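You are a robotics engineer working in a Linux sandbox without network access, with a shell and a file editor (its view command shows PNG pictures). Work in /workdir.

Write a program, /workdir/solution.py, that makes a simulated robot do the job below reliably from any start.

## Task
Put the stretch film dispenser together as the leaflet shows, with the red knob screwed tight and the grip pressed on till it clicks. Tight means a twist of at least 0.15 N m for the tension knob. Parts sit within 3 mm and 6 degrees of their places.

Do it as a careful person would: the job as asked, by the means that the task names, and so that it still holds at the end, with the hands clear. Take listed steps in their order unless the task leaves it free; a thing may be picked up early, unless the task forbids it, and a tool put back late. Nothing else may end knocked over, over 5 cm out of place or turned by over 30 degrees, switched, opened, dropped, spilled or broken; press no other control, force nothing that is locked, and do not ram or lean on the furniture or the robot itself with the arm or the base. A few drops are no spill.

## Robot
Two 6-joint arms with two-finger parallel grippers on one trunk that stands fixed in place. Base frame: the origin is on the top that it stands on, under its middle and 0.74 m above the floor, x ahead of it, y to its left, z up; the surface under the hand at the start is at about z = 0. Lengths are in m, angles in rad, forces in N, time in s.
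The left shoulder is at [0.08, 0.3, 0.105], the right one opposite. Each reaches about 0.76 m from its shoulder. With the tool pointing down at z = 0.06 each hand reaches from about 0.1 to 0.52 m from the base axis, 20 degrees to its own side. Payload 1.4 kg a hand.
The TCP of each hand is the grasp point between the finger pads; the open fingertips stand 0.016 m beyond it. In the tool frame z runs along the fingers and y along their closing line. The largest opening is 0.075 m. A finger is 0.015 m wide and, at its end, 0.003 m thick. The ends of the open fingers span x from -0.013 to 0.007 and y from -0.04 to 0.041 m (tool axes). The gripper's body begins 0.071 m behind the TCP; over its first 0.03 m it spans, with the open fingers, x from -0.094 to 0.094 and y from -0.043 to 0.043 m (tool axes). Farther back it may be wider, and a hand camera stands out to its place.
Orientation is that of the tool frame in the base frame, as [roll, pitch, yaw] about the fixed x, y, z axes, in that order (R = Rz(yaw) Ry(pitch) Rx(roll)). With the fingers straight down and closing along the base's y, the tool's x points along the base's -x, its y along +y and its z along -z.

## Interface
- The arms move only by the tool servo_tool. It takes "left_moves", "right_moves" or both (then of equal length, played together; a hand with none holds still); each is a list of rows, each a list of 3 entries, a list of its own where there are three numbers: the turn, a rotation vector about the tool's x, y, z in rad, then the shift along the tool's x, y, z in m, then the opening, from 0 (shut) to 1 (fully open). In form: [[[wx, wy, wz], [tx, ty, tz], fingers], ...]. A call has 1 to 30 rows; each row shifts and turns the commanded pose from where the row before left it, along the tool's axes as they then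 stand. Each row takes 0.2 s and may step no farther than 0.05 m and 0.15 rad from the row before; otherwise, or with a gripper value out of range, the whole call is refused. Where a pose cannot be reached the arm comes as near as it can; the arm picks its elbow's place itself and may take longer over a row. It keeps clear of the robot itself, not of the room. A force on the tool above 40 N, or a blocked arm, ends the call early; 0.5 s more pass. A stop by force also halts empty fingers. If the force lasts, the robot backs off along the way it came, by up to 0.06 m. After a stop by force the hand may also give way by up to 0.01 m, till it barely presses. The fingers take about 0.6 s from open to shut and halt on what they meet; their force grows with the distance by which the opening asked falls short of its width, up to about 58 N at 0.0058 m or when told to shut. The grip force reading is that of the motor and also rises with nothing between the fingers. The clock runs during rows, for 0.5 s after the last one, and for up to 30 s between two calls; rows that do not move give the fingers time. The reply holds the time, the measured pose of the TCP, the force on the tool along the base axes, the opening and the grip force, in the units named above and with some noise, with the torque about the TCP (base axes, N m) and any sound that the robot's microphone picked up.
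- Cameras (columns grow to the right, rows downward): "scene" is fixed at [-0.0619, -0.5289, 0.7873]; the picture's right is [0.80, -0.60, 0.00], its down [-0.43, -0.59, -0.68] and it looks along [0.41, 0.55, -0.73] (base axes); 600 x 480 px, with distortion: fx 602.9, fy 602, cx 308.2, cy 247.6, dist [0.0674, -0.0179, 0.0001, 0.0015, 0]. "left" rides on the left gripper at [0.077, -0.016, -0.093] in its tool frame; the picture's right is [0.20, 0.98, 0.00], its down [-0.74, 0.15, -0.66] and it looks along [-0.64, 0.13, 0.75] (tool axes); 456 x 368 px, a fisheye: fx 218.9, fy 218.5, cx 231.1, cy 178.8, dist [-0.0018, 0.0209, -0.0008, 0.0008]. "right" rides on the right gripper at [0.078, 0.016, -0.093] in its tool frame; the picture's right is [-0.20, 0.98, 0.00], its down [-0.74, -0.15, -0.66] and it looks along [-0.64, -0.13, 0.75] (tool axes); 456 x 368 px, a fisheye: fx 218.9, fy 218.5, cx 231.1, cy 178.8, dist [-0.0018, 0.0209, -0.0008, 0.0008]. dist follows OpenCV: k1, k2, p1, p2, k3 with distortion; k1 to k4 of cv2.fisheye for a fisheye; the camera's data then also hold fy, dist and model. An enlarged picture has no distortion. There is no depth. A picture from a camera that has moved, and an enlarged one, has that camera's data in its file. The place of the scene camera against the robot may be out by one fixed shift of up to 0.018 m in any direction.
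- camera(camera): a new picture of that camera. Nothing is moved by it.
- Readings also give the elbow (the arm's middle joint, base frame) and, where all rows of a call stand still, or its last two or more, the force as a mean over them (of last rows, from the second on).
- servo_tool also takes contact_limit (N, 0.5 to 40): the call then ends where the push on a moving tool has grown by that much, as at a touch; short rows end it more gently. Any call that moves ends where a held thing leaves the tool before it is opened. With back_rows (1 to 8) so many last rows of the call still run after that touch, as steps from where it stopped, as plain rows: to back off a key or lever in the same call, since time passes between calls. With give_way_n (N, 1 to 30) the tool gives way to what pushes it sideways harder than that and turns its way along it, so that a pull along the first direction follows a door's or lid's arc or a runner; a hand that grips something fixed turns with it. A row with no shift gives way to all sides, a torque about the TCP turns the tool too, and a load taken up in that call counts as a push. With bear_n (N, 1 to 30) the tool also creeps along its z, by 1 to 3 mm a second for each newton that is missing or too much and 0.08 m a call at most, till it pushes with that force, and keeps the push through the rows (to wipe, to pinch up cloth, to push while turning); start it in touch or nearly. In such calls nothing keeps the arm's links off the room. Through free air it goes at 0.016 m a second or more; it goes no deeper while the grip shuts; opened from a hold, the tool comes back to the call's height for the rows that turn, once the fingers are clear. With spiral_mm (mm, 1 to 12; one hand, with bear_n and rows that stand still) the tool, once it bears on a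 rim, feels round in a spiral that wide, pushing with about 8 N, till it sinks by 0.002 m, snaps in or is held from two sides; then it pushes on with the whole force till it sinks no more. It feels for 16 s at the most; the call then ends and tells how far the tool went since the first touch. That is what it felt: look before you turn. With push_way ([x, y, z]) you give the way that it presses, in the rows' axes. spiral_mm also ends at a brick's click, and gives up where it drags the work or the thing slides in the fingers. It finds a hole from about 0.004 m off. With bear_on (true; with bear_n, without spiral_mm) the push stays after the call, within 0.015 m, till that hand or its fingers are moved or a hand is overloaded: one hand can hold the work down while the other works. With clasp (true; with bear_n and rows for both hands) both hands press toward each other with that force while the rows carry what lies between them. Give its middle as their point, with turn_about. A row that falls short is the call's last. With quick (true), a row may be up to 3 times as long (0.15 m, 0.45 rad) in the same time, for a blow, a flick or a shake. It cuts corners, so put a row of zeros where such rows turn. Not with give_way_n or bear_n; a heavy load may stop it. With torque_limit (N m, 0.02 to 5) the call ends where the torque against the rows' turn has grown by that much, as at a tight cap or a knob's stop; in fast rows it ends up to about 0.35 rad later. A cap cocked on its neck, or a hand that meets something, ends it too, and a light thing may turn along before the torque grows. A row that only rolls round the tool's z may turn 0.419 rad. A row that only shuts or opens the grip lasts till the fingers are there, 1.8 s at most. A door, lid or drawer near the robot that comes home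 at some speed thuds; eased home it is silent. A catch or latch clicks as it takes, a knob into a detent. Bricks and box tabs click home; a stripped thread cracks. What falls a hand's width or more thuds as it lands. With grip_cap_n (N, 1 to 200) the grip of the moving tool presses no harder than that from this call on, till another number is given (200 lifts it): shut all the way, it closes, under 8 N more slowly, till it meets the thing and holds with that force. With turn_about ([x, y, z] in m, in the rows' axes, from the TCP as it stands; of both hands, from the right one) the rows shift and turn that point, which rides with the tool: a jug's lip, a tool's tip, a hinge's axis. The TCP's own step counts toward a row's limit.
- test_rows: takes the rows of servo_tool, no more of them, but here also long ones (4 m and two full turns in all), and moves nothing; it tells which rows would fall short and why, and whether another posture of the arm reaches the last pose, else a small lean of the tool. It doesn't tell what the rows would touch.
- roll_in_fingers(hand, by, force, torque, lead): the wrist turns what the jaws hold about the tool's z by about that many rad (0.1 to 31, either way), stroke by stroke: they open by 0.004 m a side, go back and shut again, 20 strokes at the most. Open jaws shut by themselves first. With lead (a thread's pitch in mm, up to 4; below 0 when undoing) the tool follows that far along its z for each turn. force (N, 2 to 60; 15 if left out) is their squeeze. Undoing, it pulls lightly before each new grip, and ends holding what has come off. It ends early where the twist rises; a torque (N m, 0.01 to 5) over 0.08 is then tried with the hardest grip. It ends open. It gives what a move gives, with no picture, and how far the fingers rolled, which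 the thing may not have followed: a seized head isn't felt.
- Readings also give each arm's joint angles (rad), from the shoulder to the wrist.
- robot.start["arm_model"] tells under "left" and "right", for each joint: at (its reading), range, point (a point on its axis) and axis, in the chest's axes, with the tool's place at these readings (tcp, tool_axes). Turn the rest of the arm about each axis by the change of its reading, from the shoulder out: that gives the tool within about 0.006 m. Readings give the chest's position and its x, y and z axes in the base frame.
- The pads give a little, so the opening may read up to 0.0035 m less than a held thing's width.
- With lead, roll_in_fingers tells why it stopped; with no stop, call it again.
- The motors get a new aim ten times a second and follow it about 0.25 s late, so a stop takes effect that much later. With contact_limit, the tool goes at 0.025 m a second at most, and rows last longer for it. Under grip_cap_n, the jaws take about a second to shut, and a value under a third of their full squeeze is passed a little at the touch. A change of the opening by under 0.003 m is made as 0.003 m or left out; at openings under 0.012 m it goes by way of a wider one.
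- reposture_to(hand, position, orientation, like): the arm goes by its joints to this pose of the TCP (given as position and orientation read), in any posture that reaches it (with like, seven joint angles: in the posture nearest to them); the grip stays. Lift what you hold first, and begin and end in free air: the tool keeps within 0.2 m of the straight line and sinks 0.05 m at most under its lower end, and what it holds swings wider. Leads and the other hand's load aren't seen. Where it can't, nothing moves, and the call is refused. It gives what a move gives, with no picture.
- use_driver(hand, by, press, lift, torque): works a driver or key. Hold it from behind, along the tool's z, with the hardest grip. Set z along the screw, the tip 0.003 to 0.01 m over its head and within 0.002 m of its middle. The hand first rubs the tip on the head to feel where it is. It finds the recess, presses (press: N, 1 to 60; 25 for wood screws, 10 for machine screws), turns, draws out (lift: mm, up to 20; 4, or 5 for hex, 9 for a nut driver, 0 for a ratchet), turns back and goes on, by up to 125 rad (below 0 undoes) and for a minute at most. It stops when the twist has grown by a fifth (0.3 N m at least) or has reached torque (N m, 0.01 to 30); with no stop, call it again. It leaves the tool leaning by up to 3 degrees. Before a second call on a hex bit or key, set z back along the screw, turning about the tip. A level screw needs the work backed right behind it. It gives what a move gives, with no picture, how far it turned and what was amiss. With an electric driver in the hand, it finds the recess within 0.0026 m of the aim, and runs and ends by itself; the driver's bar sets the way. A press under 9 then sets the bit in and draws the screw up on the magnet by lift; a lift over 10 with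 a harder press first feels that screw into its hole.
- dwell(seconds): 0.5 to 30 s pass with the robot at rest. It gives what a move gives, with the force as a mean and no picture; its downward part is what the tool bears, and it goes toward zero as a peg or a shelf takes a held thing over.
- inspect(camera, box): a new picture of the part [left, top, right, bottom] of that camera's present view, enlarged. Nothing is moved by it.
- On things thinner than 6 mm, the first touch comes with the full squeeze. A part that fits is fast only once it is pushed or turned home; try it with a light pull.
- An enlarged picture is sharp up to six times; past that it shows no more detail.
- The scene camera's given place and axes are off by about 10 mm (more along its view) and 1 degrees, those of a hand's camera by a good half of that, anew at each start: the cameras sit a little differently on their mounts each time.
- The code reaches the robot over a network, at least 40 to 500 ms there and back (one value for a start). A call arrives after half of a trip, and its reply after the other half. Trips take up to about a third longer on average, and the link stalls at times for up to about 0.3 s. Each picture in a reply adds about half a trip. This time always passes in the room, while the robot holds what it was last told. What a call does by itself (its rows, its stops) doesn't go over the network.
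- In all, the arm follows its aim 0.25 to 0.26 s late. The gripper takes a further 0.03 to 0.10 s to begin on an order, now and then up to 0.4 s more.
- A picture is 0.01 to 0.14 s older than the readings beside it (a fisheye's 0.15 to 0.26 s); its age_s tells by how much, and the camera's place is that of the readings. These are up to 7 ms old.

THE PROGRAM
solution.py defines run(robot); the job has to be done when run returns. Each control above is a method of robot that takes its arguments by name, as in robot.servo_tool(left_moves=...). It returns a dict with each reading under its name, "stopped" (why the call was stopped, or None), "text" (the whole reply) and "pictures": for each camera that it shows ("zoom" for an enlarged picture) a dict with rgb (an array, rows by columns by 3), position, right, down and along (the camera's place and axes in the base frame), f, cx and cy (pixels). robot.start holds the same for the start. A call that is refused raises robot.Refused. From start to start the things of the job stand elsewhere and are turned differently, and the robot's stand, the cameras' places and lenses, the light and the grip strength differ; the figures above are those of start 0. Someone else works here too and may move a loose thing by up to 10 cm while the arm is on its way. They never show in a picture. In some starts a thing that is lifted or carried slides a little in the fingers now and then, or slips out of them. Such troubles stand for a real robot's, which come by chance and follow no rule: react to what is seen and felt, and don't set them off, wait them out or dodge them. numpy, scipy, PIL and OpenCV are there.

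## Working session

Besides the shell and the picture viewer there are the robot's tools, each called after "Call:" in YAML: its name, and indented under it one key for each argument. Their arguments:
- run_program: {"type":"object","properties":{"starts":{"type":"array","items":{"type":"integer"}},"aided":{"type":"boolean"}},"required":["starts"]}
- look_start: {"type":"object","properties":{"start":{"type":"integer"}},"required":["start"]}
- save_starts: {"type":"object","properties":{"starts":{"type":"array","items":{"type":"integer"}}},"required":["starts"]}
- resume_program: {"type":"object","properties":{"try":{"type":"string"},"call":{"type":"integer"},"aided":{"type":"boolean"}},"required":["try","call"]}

Start 0 reads:
clock: 0.0
left_position: [0.398, 0.2968, 0.1076]
left_orientation: [-3.138, -0.019, -3.14]
left_wrist_force: [0.1, 0.0, 0.4]
left_ft_torque: [0.02, -0.02, -0.04]
left_grip_width: 0.075
left_grasp_force: 0.0
left_joint angles: [0.007, 0.449, 0.0, 1.346, 1.367, 1.567, 0.007]
left_elbow: [0.1951, 0.2988, 0.343]
right_position: [0.3982, -0.2966, 0.1167]
right_orientation: [3.135, -0.035, -3.135]
right_wrist_force: [0.1, 0.1, 0.2]
right_ft_torque: [0.01, 0.02, 0.03]
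right_grip_width: 0.075
right_grasp_force: 0.1
right_joint angles: [0.007, 0.466, 0.0, 1.288, 1.422, 1.564, 0.0]
right_elbow: [0.199, -0.2991, 0.3411]
chest position: [0.0, 0.0001, 0.105]
chest axes: [[1.0, 0.0, 0.0], [0.0, 1.0, 0.0], [0.0, 0.0, 1.0]]
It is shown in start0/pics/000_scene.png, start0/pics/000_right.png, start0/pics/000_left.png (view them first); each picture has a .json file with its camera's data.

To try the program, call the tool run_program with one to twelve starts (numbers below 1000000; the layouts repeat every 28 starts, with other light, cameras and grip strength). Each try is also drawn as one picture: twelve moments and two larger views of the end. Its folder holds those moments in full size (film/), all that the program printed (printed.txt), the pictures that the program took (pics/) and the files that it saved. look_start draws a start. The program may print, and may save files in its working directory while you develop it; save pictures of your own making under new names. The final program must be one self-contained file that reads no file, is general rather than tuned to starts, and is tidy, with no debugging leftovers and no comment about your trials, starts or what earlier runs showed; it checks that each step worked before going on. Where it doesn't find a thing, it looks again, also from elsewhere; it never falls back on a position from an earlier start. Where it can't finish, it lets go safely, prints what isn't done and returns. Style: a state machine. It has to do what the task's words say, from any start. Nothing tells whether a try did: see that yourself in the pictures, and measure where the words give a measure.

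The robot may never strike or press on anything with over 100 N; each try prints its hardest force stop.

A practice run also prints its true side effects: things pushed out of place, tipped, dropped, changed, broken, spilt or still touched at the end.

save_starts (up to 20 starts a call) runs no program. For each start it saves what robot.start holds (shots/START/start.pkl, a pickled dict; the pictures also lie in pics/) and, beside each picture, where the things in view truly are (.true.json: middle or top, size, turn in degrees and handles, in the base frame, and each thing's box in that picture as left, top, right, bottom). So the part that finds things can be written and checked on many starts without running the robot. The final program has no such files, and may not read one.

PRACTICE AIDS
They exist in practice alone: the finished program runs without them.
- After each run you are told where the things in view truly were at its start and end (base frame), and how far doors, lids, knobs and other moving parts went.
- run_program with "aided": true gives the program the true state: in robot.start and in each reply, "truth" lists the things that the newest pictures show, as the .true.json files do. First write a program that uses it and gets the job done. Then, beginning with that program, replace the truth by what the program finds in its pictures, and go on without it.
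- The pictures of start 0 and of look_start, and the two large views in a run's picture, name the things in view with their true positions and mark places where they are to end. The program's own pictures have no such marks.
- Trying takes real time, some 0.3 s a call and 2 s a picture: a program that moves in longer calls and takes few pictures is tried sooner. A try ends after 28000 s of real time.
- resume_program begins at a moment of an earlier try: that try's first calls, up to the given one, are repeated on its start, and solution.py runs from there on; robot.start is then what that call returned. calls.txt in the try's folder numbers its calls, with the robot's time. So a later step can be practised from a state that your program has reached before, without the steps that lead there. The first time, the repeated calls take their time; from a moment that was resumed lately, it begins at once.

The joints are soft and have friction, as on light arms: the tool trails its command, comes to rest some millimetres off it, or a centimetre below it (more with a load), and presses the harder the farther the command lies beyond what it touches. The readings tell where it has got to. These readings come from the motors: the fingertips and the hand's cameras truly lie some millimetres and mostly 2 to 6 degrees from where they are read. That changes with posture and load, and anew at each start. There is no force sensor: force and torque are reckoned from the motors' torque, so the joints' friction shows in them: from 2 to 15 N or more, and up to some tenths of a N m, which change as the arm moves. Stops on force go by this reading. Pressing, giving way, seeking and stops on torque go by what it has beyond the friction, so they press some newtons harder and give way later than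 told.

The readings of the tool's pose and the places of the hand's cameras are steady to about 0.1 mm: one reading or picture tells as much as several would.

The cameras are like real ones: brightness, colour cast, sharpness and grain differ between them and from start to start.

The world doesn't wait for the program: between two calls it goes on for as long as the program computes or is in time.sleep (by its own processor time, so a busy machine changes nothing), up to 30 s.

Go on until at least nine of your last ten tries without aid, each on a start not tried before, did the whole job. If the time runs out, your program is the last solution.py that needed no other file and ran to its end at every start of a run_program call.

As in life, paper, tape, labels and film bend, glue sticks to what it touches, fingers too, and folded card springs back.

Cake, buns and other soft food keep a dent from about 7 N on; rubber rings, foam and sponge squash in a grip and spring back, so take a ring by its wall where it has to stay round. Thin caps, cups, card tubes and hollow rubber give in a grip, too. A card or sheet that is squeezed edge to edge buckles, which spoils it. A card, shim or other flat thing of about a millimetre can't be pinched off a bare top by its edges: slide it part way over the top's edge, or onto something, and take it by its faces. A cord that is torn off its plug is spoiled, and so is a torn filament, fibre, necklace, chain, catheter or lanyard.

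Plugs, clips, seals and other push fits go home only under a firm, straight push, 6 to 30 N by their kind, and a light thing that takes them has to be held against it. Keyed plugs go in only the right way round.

```bash
cd /workdir; ls -laR . | head -50; cat start0/pics/*.json; nproc; free -g; python3 -c "import cv2, scipy, numpy; print(cv2.__version__, scipy.__version__, numpy.__version__)"; pip list 2>/dev/null
```

```text
.:
total 16
drwxr-xr-x  4 agent agent 4096 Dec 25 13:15 .
drwxr-xr-x 22 root  root  4096 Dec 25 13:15 ..
drwxr-xr-x  2 agent agent 4096 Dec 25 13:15 pics
drwxr-xr-x  3 agent agent 4096 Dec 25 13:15 start0

./pics:
total 8
drwxr-xr-x 2 agent agent 4096 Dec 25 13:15 .
drwxr-xr-x 4 agent agent 4096 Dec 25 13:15 ..

./start0:
total 12
drwxr-xr-x 3 agent agent 4096 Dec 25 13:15 .
drwxr-xr-x 4 agent agent 4096 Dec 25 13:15 ..
drwxr-xr-x 2 agent agent 4096 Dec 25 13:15 pics

./start0/pics:
total 936
drwxr-xr-x 2 agent agent   4096 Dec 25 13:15 .
drwxr-xr-x 3 agent agent   4096 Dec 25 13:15 ..
-rw-r--r-- 1 agent agent    271 Jan  1  1970 000_left.json
-rw-r--r-- 1 agent agent 258914 Jan  1  1970 000_left.png
-rw-r--r-- 1 agent agent    274 Jan  1  1970 000_right.json
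-rw-r--r-- 1 agent agent 198997 Jan  1  1970 000_right.png
-rw-r--r-- 1 agent agent    278 Jan  1  1970 000_scene.json
-rw-r--r-- 1 agent agent 471362 Jan  1  1970 000_scene.png
{"position": [0.3227, 0.2804, 0.202], "right": [-0.2052, 0.9787, 0.0023], "down": [0.7515, 0.156, 0.641], "along": [0.627, 0.1332, -0.7675], "f": 218.9, "cx": 231.1, "cy": 178.8, "fy": 218.5, "dist": [-0.0018, 0.0209, -0.0008, 0.0008], "model": "fisheye", "age_s": 0.236}{"position": [0.324, -0.2813, 0.2135], "right": [0.195, 0.9808, 0.001], "down": [0.7629, -0.1524, 0.6283], "along": [0.6165, -0.1217, -0.7779], "f": 218.9, "cx": 231.1, "cy": 178.8, "fy": 218.5, "dist": [-0.0018, 0.0209, -0.0008, 0.0008], "model": "fisheye", "age_s": 0.204}{"position": [-0.0619, -0.5289, 0.7873], "right": [0.8032, -0.5957, 0.0], "down": [-0.4344, -0.5858, -0.6842], "along": [0.4076, 0.5496, -0.7293], "f": 602.9, "cx": 308.2, "cy": 247.6, "fy": 602.0, "dist": [0.0674, -0.0179, 0.0001, 0.0015, 0], "model": "radial", "age_s": 0.022}2
               total        used        free      shared  buff/cache   available
Mem:               3           0           3           0           0           3
Swap:              0           0           0
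4.12.0 1.16.1 2.3.5
```

View /workdir/start0/pics/000_scene.png

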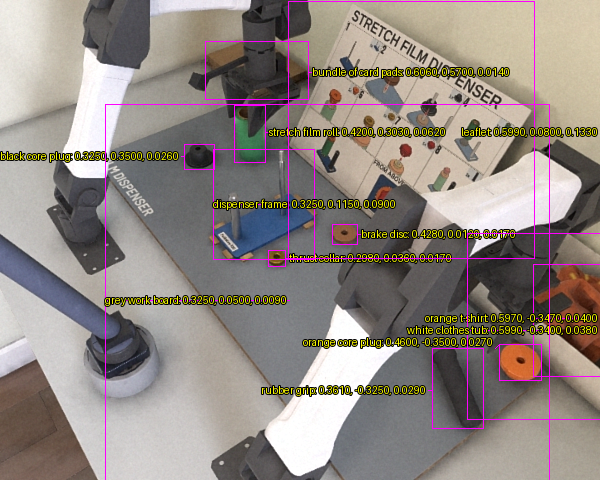

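View /workdir/start0/pics/000_right.png

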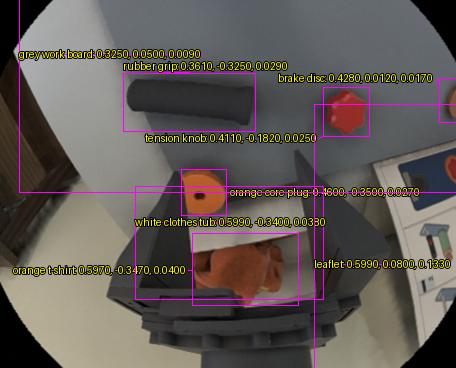

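View /workdir/start0/pics/000_left.png

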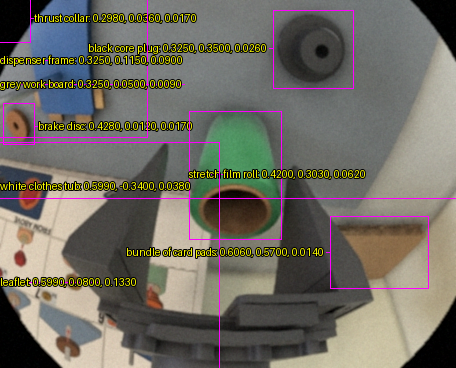

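```bash
cd /workdir; cat > solution.py <<'EOF'
import numpy as np
from PIL import Image
def run(robot):
    print({k:v for k,v in robot.start.items() if k!='pictures'})
    print([m for m in dir(robot) if not m.startswith('_')])
    for i,b in enumerate([[290,0,535,230],[300,0,420,100],[400,40,530,140],[290,70,410,170],[370,110,490,220],[200,140,330,280],[170,90,280,190],[420,330,550,440],[250,200,370,290]]):
        r=robot.inspect(camera='scene',box=b)
        z=r['pictures']['zoom']
        print(r['text'], z['rgb'].shape, {k:v for k,v in z.items() if k!='rgb'})
EOF
```

```text
(no output)
```

Call:
run_program:
  starts: [0]
  aided: true

```text
start 0: the program ran to its end; ended at 3 s after 9 calls; force stops 0; side effects: none; picture: runs/001_start0/film.png
truly, at the start (base frame, m): brake disc middle [0.428, 0.012, 0.017], turned 66.0 degrees; black core plug middle [0.325, 0.35, 0.026], turned -90.0 degrees; stretch film roll middle [0.42, 0.303, 0.062], turned 77.0 degrees; orange core plug middle [0.46, -0.35, 0.027], turned -67.0 degrees; thrust collar middle [0.298, 0.036, 0.017], turned -39.0 degrees; tension knob middle [0.411, -0.182, 0.025], turned -159.0 degrees; rubber grip middle [0.361, -0.325, 0.029], turned -114.0 degrees; dispenser frame middle [0.325, 0.115, 0.09], turned -180.0 degrees; orange t-shirt middle [0.597, -0.347, 0.04], its own corners (two of the hem, then the upper outer ends) [[0.553, -0.354, 0.006], [0.598, -0.355, 0.005], [0.652, -0.425, 0.005], [0.584, -0.237, 0.005]], the middle of its top edge [0.644, -0.332, 0.006], 19% lying open; white clothes tub middle [0.599, -0.34, 0.038], turned -90.0 degrees; grey work board middle [0.325, 0.05, 0.009], turned -90.0 degrees; leaflet middle [0.599, 0.08,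 0.133], turned -90.0 degrees; bundle of card pads middle [0.606, 0.57, 0.014], turned -87.0 degrees
truly, at the end (base frame, m): brake disc middle [0.428, 0.012, 0.017], turned 66.0 degrees; black core plug middle [0.325, 0.35, 0.026], turned -90.0 degrees; stretch film roll middle [0.42, 0.303, 0.062], turned 77.0 degrees; orange core plug middle [0.46, -0.35, 0.027], turned -67.0 degrees; thrust collar middle [0.298, 0.036, 0.017], turned -39.0 degrees; tension knob middle [0.411, -0.182, 0.025], turned -159.0 degrees; rubber grip middle [0.361, -0.325, 0.029], turned -114.0 degrees; dispenser frame middle [0.325, 0.115, 0.09], turned -180.0 degrees; orange t-shirt middle [0.597, -0.347, 0.04], its own corners (two of the hem, then the upper outer ends) [[0.553, -0.354, 0.006], [0.598, -0.355, 0.005], [0.652, -0.425, 0.005], [0.584, -0.237, 0.005]], the middle of its top edge [0.644, -0.332, 0.006], 19% lying open; white clothes tub middle [0.599, -0.34, 0.038], turned -90.0 degrees; grey work board middle [0.325, 0.05, 0.009], turned -90.0 degrees; leaflet middle [0.599, 0.08, 0.133], turned -90.0 degrees; bundle of card pads middle [0.606, 0.57, 0.014], turned -87.0 degrees
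858, -0.6842]), 'along': array([ 0.4076,  0.5496, -0.7293]), 'f': 1266.1, 'cx': 83.4, 'cy': 515.2, 'age_s': 0.042}
4.86 times; it has an f, cx and cy of its own (479, 600, 3) {'position': array([-0.0619, -0.5289,  0.7873]), 'right': array([ 0.8032, -0.5957,  0.    ]), 'down': array([-0.4344, -0.5858, -0.6842]), 'along': array([ 0.4076,  0.5496, -0.7293]), 'f': 2928.8, 'cx': 50.3, 'cy': 1192.1, 'age_s': 0.05}
4.68 times; it has an f, cx and cy of its own (479, 600, 3) {'position': array([-0.0619, -0.5289,  0.7873]), 'right': array([ 0.8032, -0.5957,  0.    ]), 'down': array([-0.4344, -0.5858, -0.6842]), 'along': array([ 0.4076,  0.5496, -0.7293]), 'f': 2820.2, 'cx': -424.9, 'cy': 970.2, 'age_s': 0.039}
4.82 times; it has an f, cx and cy of its own (479, 600, 3) {'position': array([-0.0619, -0.5289,  0.7873]), 'right': array([ 0.8032, -0.5957,  0.    ]), 'down': array([-0.4344, -0.5858, -0.6842]), 'along': array([ 0.4076,  0.5496, -0.7293]), 'f': 2904.6, 'cx': 99.4, 'cy': 851.9, 'age_s': 0.038}
4.36 times; it has an f, cx and cy of its own (479, 600, 3) {'position': array([-0.0619, -0.5289,  0.7873]), 'right': array([ 0.8032, -0.5957,  0.    ]), 'down': array([-0.4344, -0.5858, -0.6842]), 'along': array([ 0.4076,  0.5496, -0.7293]), 'f': 2628.0, 'cx': -227.4, 'cy': 598.1, 'age_s': 0.036}
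3.42 times; it has an f, cx and cy of its own (479, 600, 3) {'position': array([-0.0619, -0.5289,  0.7873]), 'right': array([ 0.8032, -0.5957,  0.    ]), 'down': array([-0.4344, -0.5858, -0.6842]), 'along': array([ 0.4076,  0.5496, -0.7293]), 'f': 2062.3, 'cx': 447.3, 'cy': 367.6, 'age_s': 0.035}
4.80 times; it has an f, cx and cy of its own (479, 600, 3) {'position': array([-0.0619, -0.5289,  0.7873]), 'right': array([ 0.8032, -0.5957,  0.    ]), 'down': array([-0.4344, -0.5858, -0.6842]), 'along': array([ 0.4076,  0.5496, -0.7293]), 'f': 2894.9, 'cx': 698.4, 'cy': 754.5, 'age_s': 0.02}
4.38 times; it has an f, cx and cy of its own (479, 600, 3) {'position': array([-0.0619, -0.5289,  0.7873]), 'right': array([ 0.8032, -0.5957,  0.    ]), 'down': array([-0.4344, -0.5858, -0.6842]), 'along': array([ 0.4076,  0.5496, -0.7293]), 'f': 2637.9, 'cx': -464.3, 'cy': -356.8, 'age_s': 0.028}
5.00 times; it has an f, cx and cy of its own (479, 600, 3) {'position': array([-0.0619, -0.5289,  0.7873]), 'right': array([ 0.8032, -0.5957,  0.    ]), 'down': array([-0.4344, -0.5858, -0.6842]), 'along': array([ 0.4076,  0.5496, -0.7293]), 'f': 3015.7, 'cx': 291.0, 'cy': 252.3, 'age_s': 0.027}
```

Call:
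save_starts:
  starts: [0,1,2,3,4,5,6,7,8,9,10,11,12,13]

```text
shots/0: start.pkl, pics/000_scene.true.json, pics/000_right.true.json, pics/000_left.true.json
shots/1: start.pkl, pics/000_scene.true.json, pics/000_right.true.json, pics/000_left.true.json
shots/2: start.pkl, pics/000_scene.true.json, pics/000_right.true.json, pics/000_left.true.json
shots/3: start.pkl, pics/000_scene.true.json, pics/000_right.true.json, pics/000_left.true.json
shots/4: start.pkl, pics/000_scene.true.json, pics/000_right.true.json, pics/000_left.true.json
shots/5: start.pkl, pics/000_scene.true.json, pics/000_right.true.json, pics/000_left.true.json
shots/6: start.pkl, pics/000_scene.true.json, pics/000_right.true.json, pics/000_left.true.json
shots/7: start.pkl, pics/000_scene.true.json, pics/000_right.true.json, pics/000_left.true.json
shots/8: start.pkl, pics/000_scene.true.json, pics/000_right.true.json, pics/000_left.true.json
shots/9: start.pkl, pics/000_scene.true.json, pics/000_right.true.json, pics/000_left.true.json
shots/10: start.pkl, pics/000_scene.true.json, pics/000_right.true.json, pics/000_left.true.json
shots/11: start.pkl, pics/000_scene.true.json, pics/000_right.true.json, pics/000_left.true.json
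shots/12: start.pkl, pics/000_scene.true.json, pics/000_right.true.json, pics/000_left.true.json
shots/13: start.pkl, pics/000_scene.true.json, pics/000_right.true.json, pics/000_left.true.json
```

```bash
cd /workdir; ls -R runs/001_start0; head -c 6000 runs/001_start0/printed.txt; cat shots/0/pics/000_scene.true.json; cat runs/001_start0/calls.txt
```

```text
runs/001_start0:
calls.txt
film
film.png
pics
printed.txt
solution.py

runs/001_start0/film:
00_0s.png
01_0s.png
02_0s.png
03_0s.png
04_0s.png
05_0s.png
06_3s.png
07_3s.png
08_3s.png
09_3s.png
10_3s.png
11_3s.png

runs/001_start0/pics:
000_left.json
000_left.png
000_right.json
000_right.png
000_scene.json
000_scene.png
001_zoom.json
001_zoom.png
002_zoom.json
002_zoom.png
003_zoom.json
003_zoom.png
004_zoom.json
004_zoom.png
005_zoom.json
005_zoom.png
006_zoom.json
006_zoom.png
007_zoom.json
007_zoom.png
008_zoom.json
008_zoom.png
009_zoom.json
009_zoom.png
{'stopped': None, 'text': 'clock: 0.0\nleft_position: [0.398, 0.2968, 0.1076]\nleft_orientation: [-3.138, -0.019, -3.14]\nleft_wrist_force: [0.1, 0.0, 0.4]\nleft_ft_torque: [0.02, -0.02, -0.04]\nleft_grip_width: 0.075\nleft_grasp_force: 0.0\nleft_joint angles: [0.007, 0.449, 0.0, 1.346, 1.367, 1.567, 0.007]\nleft_elbow: [0.1951, 0.2988, 0.343]\nright_position: [0.3982, -0.2966, 0.1167]\nright_orientation: [3.135, -0.035, -3.135]\nright_wrist_force: [0.1, 0.1, 0.2]\nright_ft_torque: [0.01, 0.02, 0.03]\nright_grip_width: 0.075\nright_grasp_force: 0.1\nright_joint angles: [0.007, 0.466, 0.0, 1.288, 1.422, 1.564, 0.0]\nright_elbow: [0.199, -0.2991, 0.3411]\nchest position: [0.0, 0.0001, 0.105]\nchest axes: [[1.0, 0.0, 0.0], [0.0, 1.0, 0.0], [0.0, 0.0, 1.0]]', 'clock': 0.0, 'left_position': [0.398, 0.2968, 0.1076], 'left_orientation': [-3.138, -0.019, -3.14], 'left_wrist_force':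 [0.1, 0.0, 0.4], 'left_ft_torque': [0.02, -0.02, -0.04], 'left_grip_width': 0.075, 'left_grasp_force': 0.0, 'left_joint angles': [0.007, 0.449, 0.0, 1.346, 1.367, 1.567, 0.007], 'left_elbow': [0.1951, 0.2988, 0.343], 'right_position': [0.3982, -0.2966, 0.1167], 'right_orientation': [3.135, -0.035, -3.135], 'right_wrist_force': [0.1, 0.1, 0.2], 'right_ft_torque': [0.01, 0.02, 0.03], 'right_grip_width': 0.075, 'right_grasp_force': 0.1, 'right_joint angles': [0.007, 0.466, 0.0, 1.288, 1.422, 1.564, 0.0], 'right_elbow': [0.199, -0.2991, 0.3411], 'chest position': [0.0, 0.0001, 0.105], 'chest axes': [[1.0, 0.0, 0.0], [0.0, 1.0, 0.0], [0.0, 0.0, 1.0]], 'truth': [{'name': 'brake disc', 'centre': [0.428, 0.012, 0.017], 'size': [0.044, 0.044, 0.009], 'yaw': 66.0, 'tilt': 0, 'foot_top_z': [0.012, 0.021]}, {'name': 'black core plug', 'centre': [0.325, 0.35, 0.026], 'size': [0.058, 0.058, 0.027], 'yaw': -90.0, 'tilt': 0, 'foot_top_z': [0.012, 0.039]}, {'name': 'stretch film roll', 'centre': [0.42, 0.303, 0.062], 'size': [0.056, 0.056, 0.1], 'yaw': 77.0, 'tilt': 0, 'foot_top_z': [0.012, 0.112]}, {'name': 'orange core plug', 'centre': [0.46, -0.35, 0.027], 'size': [0.056, 0.056, 0.029], 'yaw': -67.0, 'tilt': 0, 'foot_top_z': [0.012, 0.041]}, {'name': 'thrust collar', 'centre': [0.298, 0.036, 0.017], 'size': [0.03, 0.03, 0.009], 'yaw': -39.0, 'tilt': 0, 'foot_top_z': [0.012, 0.021]}, {'name': 'tension knob', 'centre': [0.411, -0.182, 0.025], 'size': [0.043, 0.037, 0.025], 'yaw': -159.0, 'tilt': 0, 'foot_top_z': [0.012, 0.037]}, {'name': 'rubber grip', 'centre': [0.361, -0.325, 0.029], 'size': [0.036, 0.036, 0.11], 'yaw': -114.0, 'tilt': 91, 'foot_top_z': [0.01, 0.048]}, {'name': 'dispenser frame', 'centre': [0.325, 0.115, 0.09], 'size': [0.17, 0.08, 0.156], 'yaw': -180.0, 'tilt': 0, 'foot_top_z':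 [0.012, 0.168]}, {'name': 'orange t-shirt', 'centre': [0.597, -0.347, 0.04], 'corners': [[0.58, -0.449, 0.01], [0.656, -0.446, 0.006], [0.676, -0.282, 0.016], [0.521, -0.263, 0.006]], 'top_z': 0.118, 'own_corners': [[0.553, -0.354, 0.006], [0.598, -0.355, 0.005], [0.652, -0.425, 0.005], [0.584, -0.237, 0.005]], 'lies_open': 0.19, 'neck': [0.644, -0.332, 0.006]}, {'name': 'white clothes tub', 'centre': [0.599, -0.34, 0.038], 'size': [0.29, 0.18, 0.075], 'yaw': -90.0, 'tilt': 0, 'foot_top_z': [0.0, 0.075]}, {'name': 'grey work board', 'centre': [0.325, 0.05, 0.009], 'size': [0.86, 0.34, 0.017], 'yaw': -90.0, 'tilt': 0, 'foot_top_z': [0.0, 0.017]}, {'name': 'leaflet', 'centre': [0.599, 0.08, 0.133], 'size': [0.42, 0.193, 0.265], 'yaw': -90.0, 'tilt': 0, 'foot_top_z': [0.0, 0.265]}, {'name': 'bundle of card pads', 'centre': [0.606, 0.57, 0.014], 'size': [0.21, 0.16, 0.028], 'yaw': -87.0, 'tilt': 0, 'foot_top_z': [0.0, 0.028]}], 'arm_model': {'left': {'at': [0.00681, 0.44907, 0.0, 1.34565, 1.36642, 1.56783, 0.00768], 'range': [[-2.58309, 3.01942], [-1.53589, 2.05949], [0.0, 0.0], [0.03491, 3.05433], [-1.53589, 1.53589], [0.03491, 3.10669], [-2.05949, 2.05949]], 'point': [[0.06, 0.3, -0.0409], [0.08, 0.2998, 0.0], [0.08, 0.2998, 0.0], [0.1946, 0.299, 0.2379], [0.4468, 0.2973, 0.2419], [0.4849, 0.2971, 0.1672], [0.4447, 0.2972, 0.1327]], 'axis': [[0.0, 0.0, -1.0], [0.0069, 1.0, 0.0], [0.0, 0.0, 0.0], [0.0069, 1.0, 0.0], [0.0069, 1.0, 0.0], [0.9998, -0.0069, -0.0195], [0.0196, 0.0028, 0.9998]], 'slides': [False, False, False, False, False, False, False], 'tcp': [0.3981, 0.2968, 0.0025], 'tool_axes': [[-0.9998, -0.0009, 0.0196], [-0.0009, 1.0, -0.0028], [-0.0196, -0.0028, -0.9998]]}, 'right': {'at': [0.00698, 0.466, 0.0, 1.28753, 1.42297, 1.56347, 0.00035], 'range': [[-2.58309,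 3.01942], [-1.53589, 2.05949], [0.0, 0.0], [0.03491, 3.05433], [-1.53589, 1.53589], [0.03491, 3.10669], [-2.05949, 2.05949]], 'point': [[0.06, -0.3, -0.0409], [0.08, -0.2998, 0.0], [0.08, -0.2998, 0.0], [0.1986, -0.299, 0.2359], [0.4505, -0.2972, 0.2503], [0.4873, -0.297, 0.175], [0.4466, -0.297, 0.1411]], 'axis': [[0.0, 0.0, 1.0], [-0.007, 1.0, 0.0], [0.0, 0.0, 0.0], [-0.007, 1.0, 0.0], [-0.007, 1.0, 0.0], [-0.9994, -0.007, 0.0349], [-0.035, 0.007, -0.9994]], 'slides': [False, False, False, False, False, False, False], 'tcp': [0.3981, -0.2964, 0.0117], 'tool_axes': [[-0.9994, -0.0066, 0.0349], [-0.0063, 1.0, 0.0073], [-0.035, 0.007, -0.9994]]}}}
['Refused', 'start']
2.10 times; it has an f, cx and cy of its own (479, 600, 3) {'position': array([-0.0619, -0.5289,  0.7873]), 'right': array([ 0.8032, -0.5957,  0.    ]), 'down': array([-0.4344, -0.5858, -0.6842]), 'along': array([ 0.4076,  0.5496, -0.7293]), 'f': 1266.1, 'cx': 83.4, 'cy': 515.2, 'age_s': 0.042}
4.86 times; it has an f, cx and cy of its own (479, 600, 3) {'position': array([-0.0619, -0.5289,  0.7873]), 'right': array([ 0.8032, -0.5957,  0.    ]), 'down': array([-0.4344, -0.5858, -0.6842]), 'along': array([ 0.4076,  0.5496, -0.7293]), 'f': 2928.8, 'cx': 50.3, 'cy': 1192.1, 'age_s': 0.05}
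4.68 times; it has an f, cx and cy of its own (479, 600, 3) {'position': array([-0.0619, -0.5289,  0.7873]), 'right': array([ 0.8032, -0.5957,  0.    ]), 'down': array([-0.4344, -0.5858, -0.6842]), 'along': array([ 0.4076,  0.5496{"time_s": 0.0, "things": [{"name": "brake disc", "centre": [0.428, 0.012, 0.017], "size": [0.044, 0.044, 0.009], "yaw": 66.0, "tilt": 0, "foot_top_z": [0.012, 0.021], "box": [332, 224, 357, 244]}, {"name": "black core plug", "centre": [0.325, 0.35, 0.026], "size": [0.058, 0.058, 0.027], "yaw": -90.0, "tilt": 0, "foot_top_z": [0.012, 0.039], "box": [184, 144, 214, 169]}, {"name": "stretch film roll", "centre": [0.42, 0.303, 0.062], "size": [0.056, 0.056, 0.1], "yaw": 77.0, "tilt": 0, "foot_top_z": [0.012, 0.112], "box": [234, 105, 265, 162]}, {"name": "orange core plug", "centre": [0.46, -0.35, 0.027], "size": [0.056, 0.056, 0.029], "yaw": -67.0, "tilt": 0, "foot_top_z": [0.012, 0.041], "box": [499, 344, 541, 380]}, {"name": "thrust collar", "centre": [0.298, 0.036, 0.017], "size": [0.03, 0.03, 0.009], "yaw": -39.0, "tilt": 0, "foot_top_z": [0.012, 0.021], "box": [268, 250, 285, 266]}, {"name": "tension knob", "centre": [0.411, -0.182, 0.025], "size": [0.043, 0.037, 0.025], "yaw": -159.0, "tilt": 0, "foot_top_z": [0.012, 0.037]}, {"name": "rubber grip", "centre": [0.361, -0.325, 0.029], "size": [0.036, 0.036, 0.11], "yaw": -114.0, "tilt": 91, "foot_top_z": [0.01, 0.048], "box": [432, 348, 483, 428]}, {"name": "dispenser frame", "centre": [0.325, 0.115, 0.09], "size": [0.17, 0.08, 0.156], "yaw": -180.0, "tilt": 0, "foot_top_z": [0.012, 0.168], "box": [213, 149, 314, 259]}, {"name": "orange t-shirt", "centre": [0.597, -0.347, 0.04], "corners": [[0.58, -0.449, 0.01], [0.656, -0.446, 0.006], [0.676, -0.282, 0.016], [0.521, -0.263, 0.006]], "top_z":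 0.118, "own_corners": [[0.553, -0.354, 0.006], [0.598, -0.355, 0.005], [0.652, -0.425, 0.005], [0.584, -0.237, 0.005]], "lies_open": 0.19, "neck": [0.644, -0.332, 0.006], "box": [533, 264, 624, 376]}, {"name": "white clothes tub", "centre": [0.599, -0.34, 0.038], "size": [0.29, 0.18, 0.075], "yaw": -90.0, "tilt": 0, "foot_top_z": [0.0, 0.075], "box": [467, 233, 625, 419]}, {"name": "grey work board", "centre": [0.325, 0.05, 0.009], "size": [0.86, 0.34, 0.017], "yaw": -90.0, "tilt": 0, "foot_top_z": [0.0, 0.017], "box": [105, 104, 549, 499]}, {"name": "leaflet", "centre": [0.599, 0.08, 0.133], "size": [0.42, 0.193, 0.265], "yaw": -90.0, "tilt": 0, "foot_top_z": [0.0, 0.265], "box": [288, 1, 534, 258]}, {"name": "bundle of card pads", "centre": [0.606, 0.57, 0.014], "size": [0.21, 0.16, 0.028], "yaw": -87.0, "tilt": 0, "foot_top_z": [0.0, 0.028], "box": [205, 41, 308, 99]}]}1 0.1 s inspect
2 0.4 s inspect
3 0.7 s inspect
4 1.0 s inspect
5 1.3 s inspect
6 1.6 s inspect
7 1.9 s inspect
8 2.2 s inspect
9 2.5 s inspect
```

View /workdir/runs/001_start0/pics/001_zoom.png

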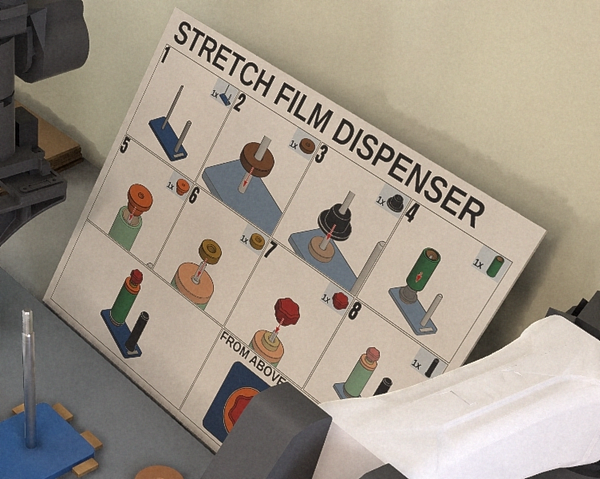

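```bash
cd /workdir; cat > mont.py <<'EOF'
import sys, cv2, numpy as np
def mont(files, out, cols=2, scale=1.0, label=True):
    ims=[cv2.imread(f) if isinstance(f,str) else f for f in files]
    ims=[cv2.resize(i,None,fx=scale,fy=scale,interpolation=cv2.INTER_AREA if scale<1 else cv2.INTER_CUBIC) for i in ims]
    h=max(i.shape[0] for i in ims); w=max(i.shape[1] for i in ims)
    rows=(len(ims)+cols-1)//cols
    M=np.zeros((rows*h,cols*w,3),np.uint8)
    for k,i in enumerate(ims):
        r,c=divmod(k,cols); M[r*h:r*h+i.shape[0],c*w:c*w+i.shape[1]]=i
        if label and isinstance(files[k],str):
            p=files[k].split('/'); t=(p[-3] if len(p)>2 else '')+'/'+p[-1][:-4]
            cv2.putText(M,t[-28:],(c*w+3,r*h+12),0,0.42,(0,255,255),1)
    cv2.imwrite(out,M)
if __name__=='__main__':
    mont(sys.argv[4:],sys.argv[1],int(sys.argv[2]),float(sys.argv[3]))
EOF
mkdir -p v; P=runs/001_start0/pics; python3 mont.py v/a.png 2 1 $P/002_zoom.png $P/003_zoom.png $P/004_zoom.png $P/005_zoom.png;  python3 mont.py v/b.png 2 1 $P/006_zoom.png $P/007_zoom.png $P/008_zoom.png $P/009_zoom.png
```

```text
(no output)
```

View /workdir/v/a.png

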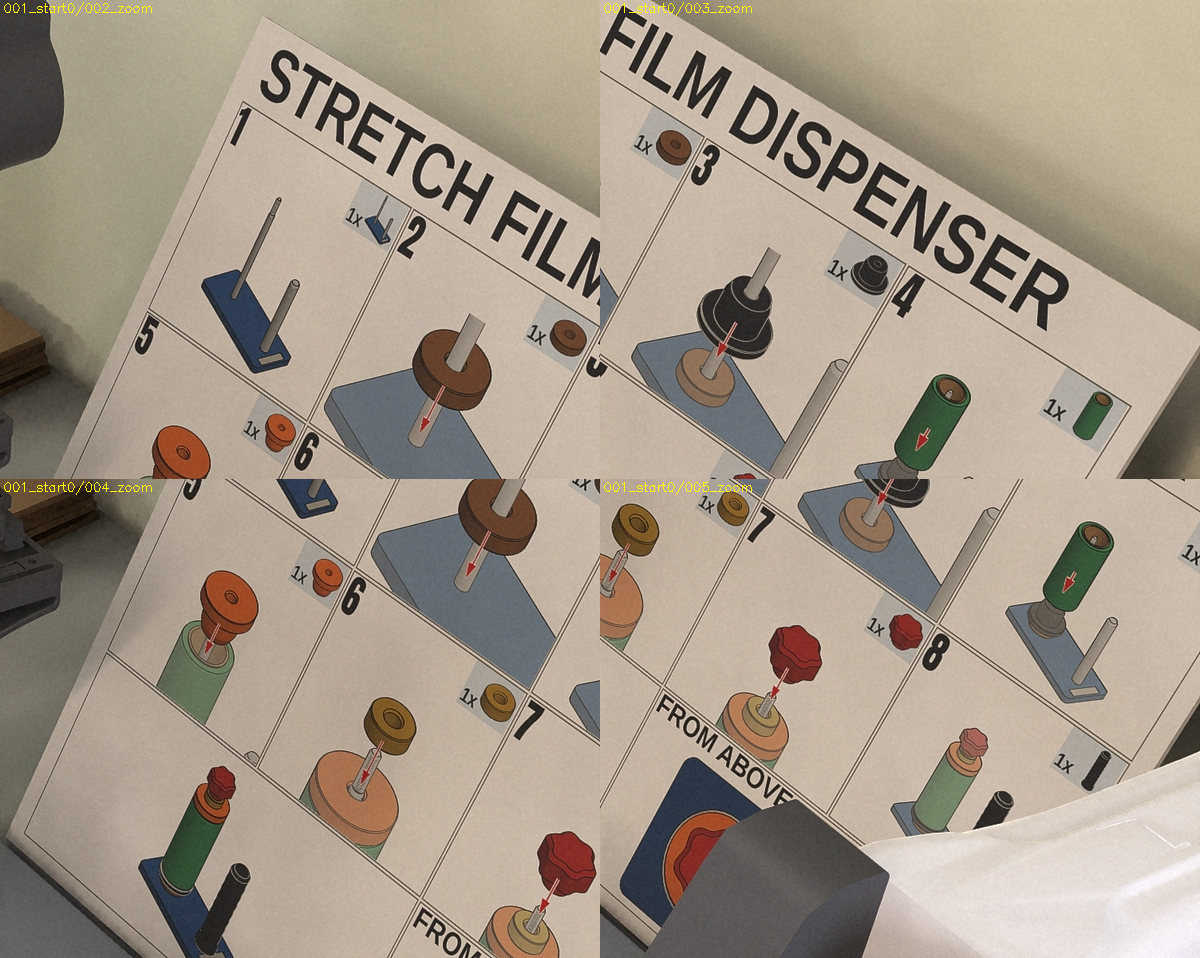

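View /workdir/v/b.png

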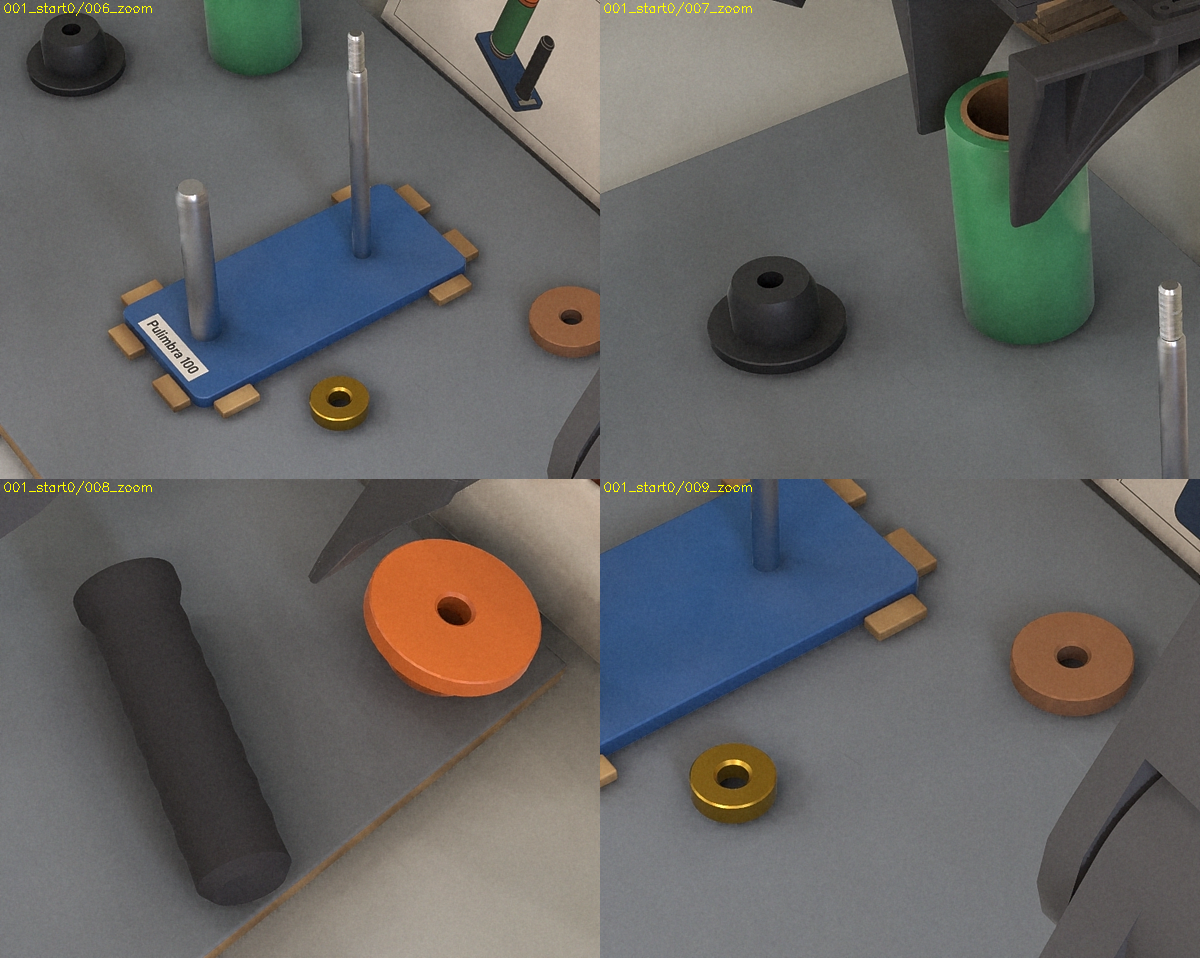

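Call:
save_starts:
  starts: [14,15,16,17,18,19]

```text
shots/14: start.pkl, pics/000_scene.true.json, pics/000_right.true.json, pics/000_left.true.json
shots/15: start.pkl, pics/000_scene.true.json, pics/000_right.true.json, pics/000_left.true.json
shots/16: start.pkl, pics/000_scene.true.json, pics/000_right.true.json, pics/000_left.true.json
shots/17: start.pkl, pics/000_scene.true.json, pics/000_right.true.json, pics/000_left.true.json
shots/18: start.pkl, pics/000_scene.true.json, pics/000_right.true.json, pics/000_left.true.json
shots/19: start.pkl, pics/000_scene.true.json, pics/000_right.true.json, pics/000_left.true.json
```

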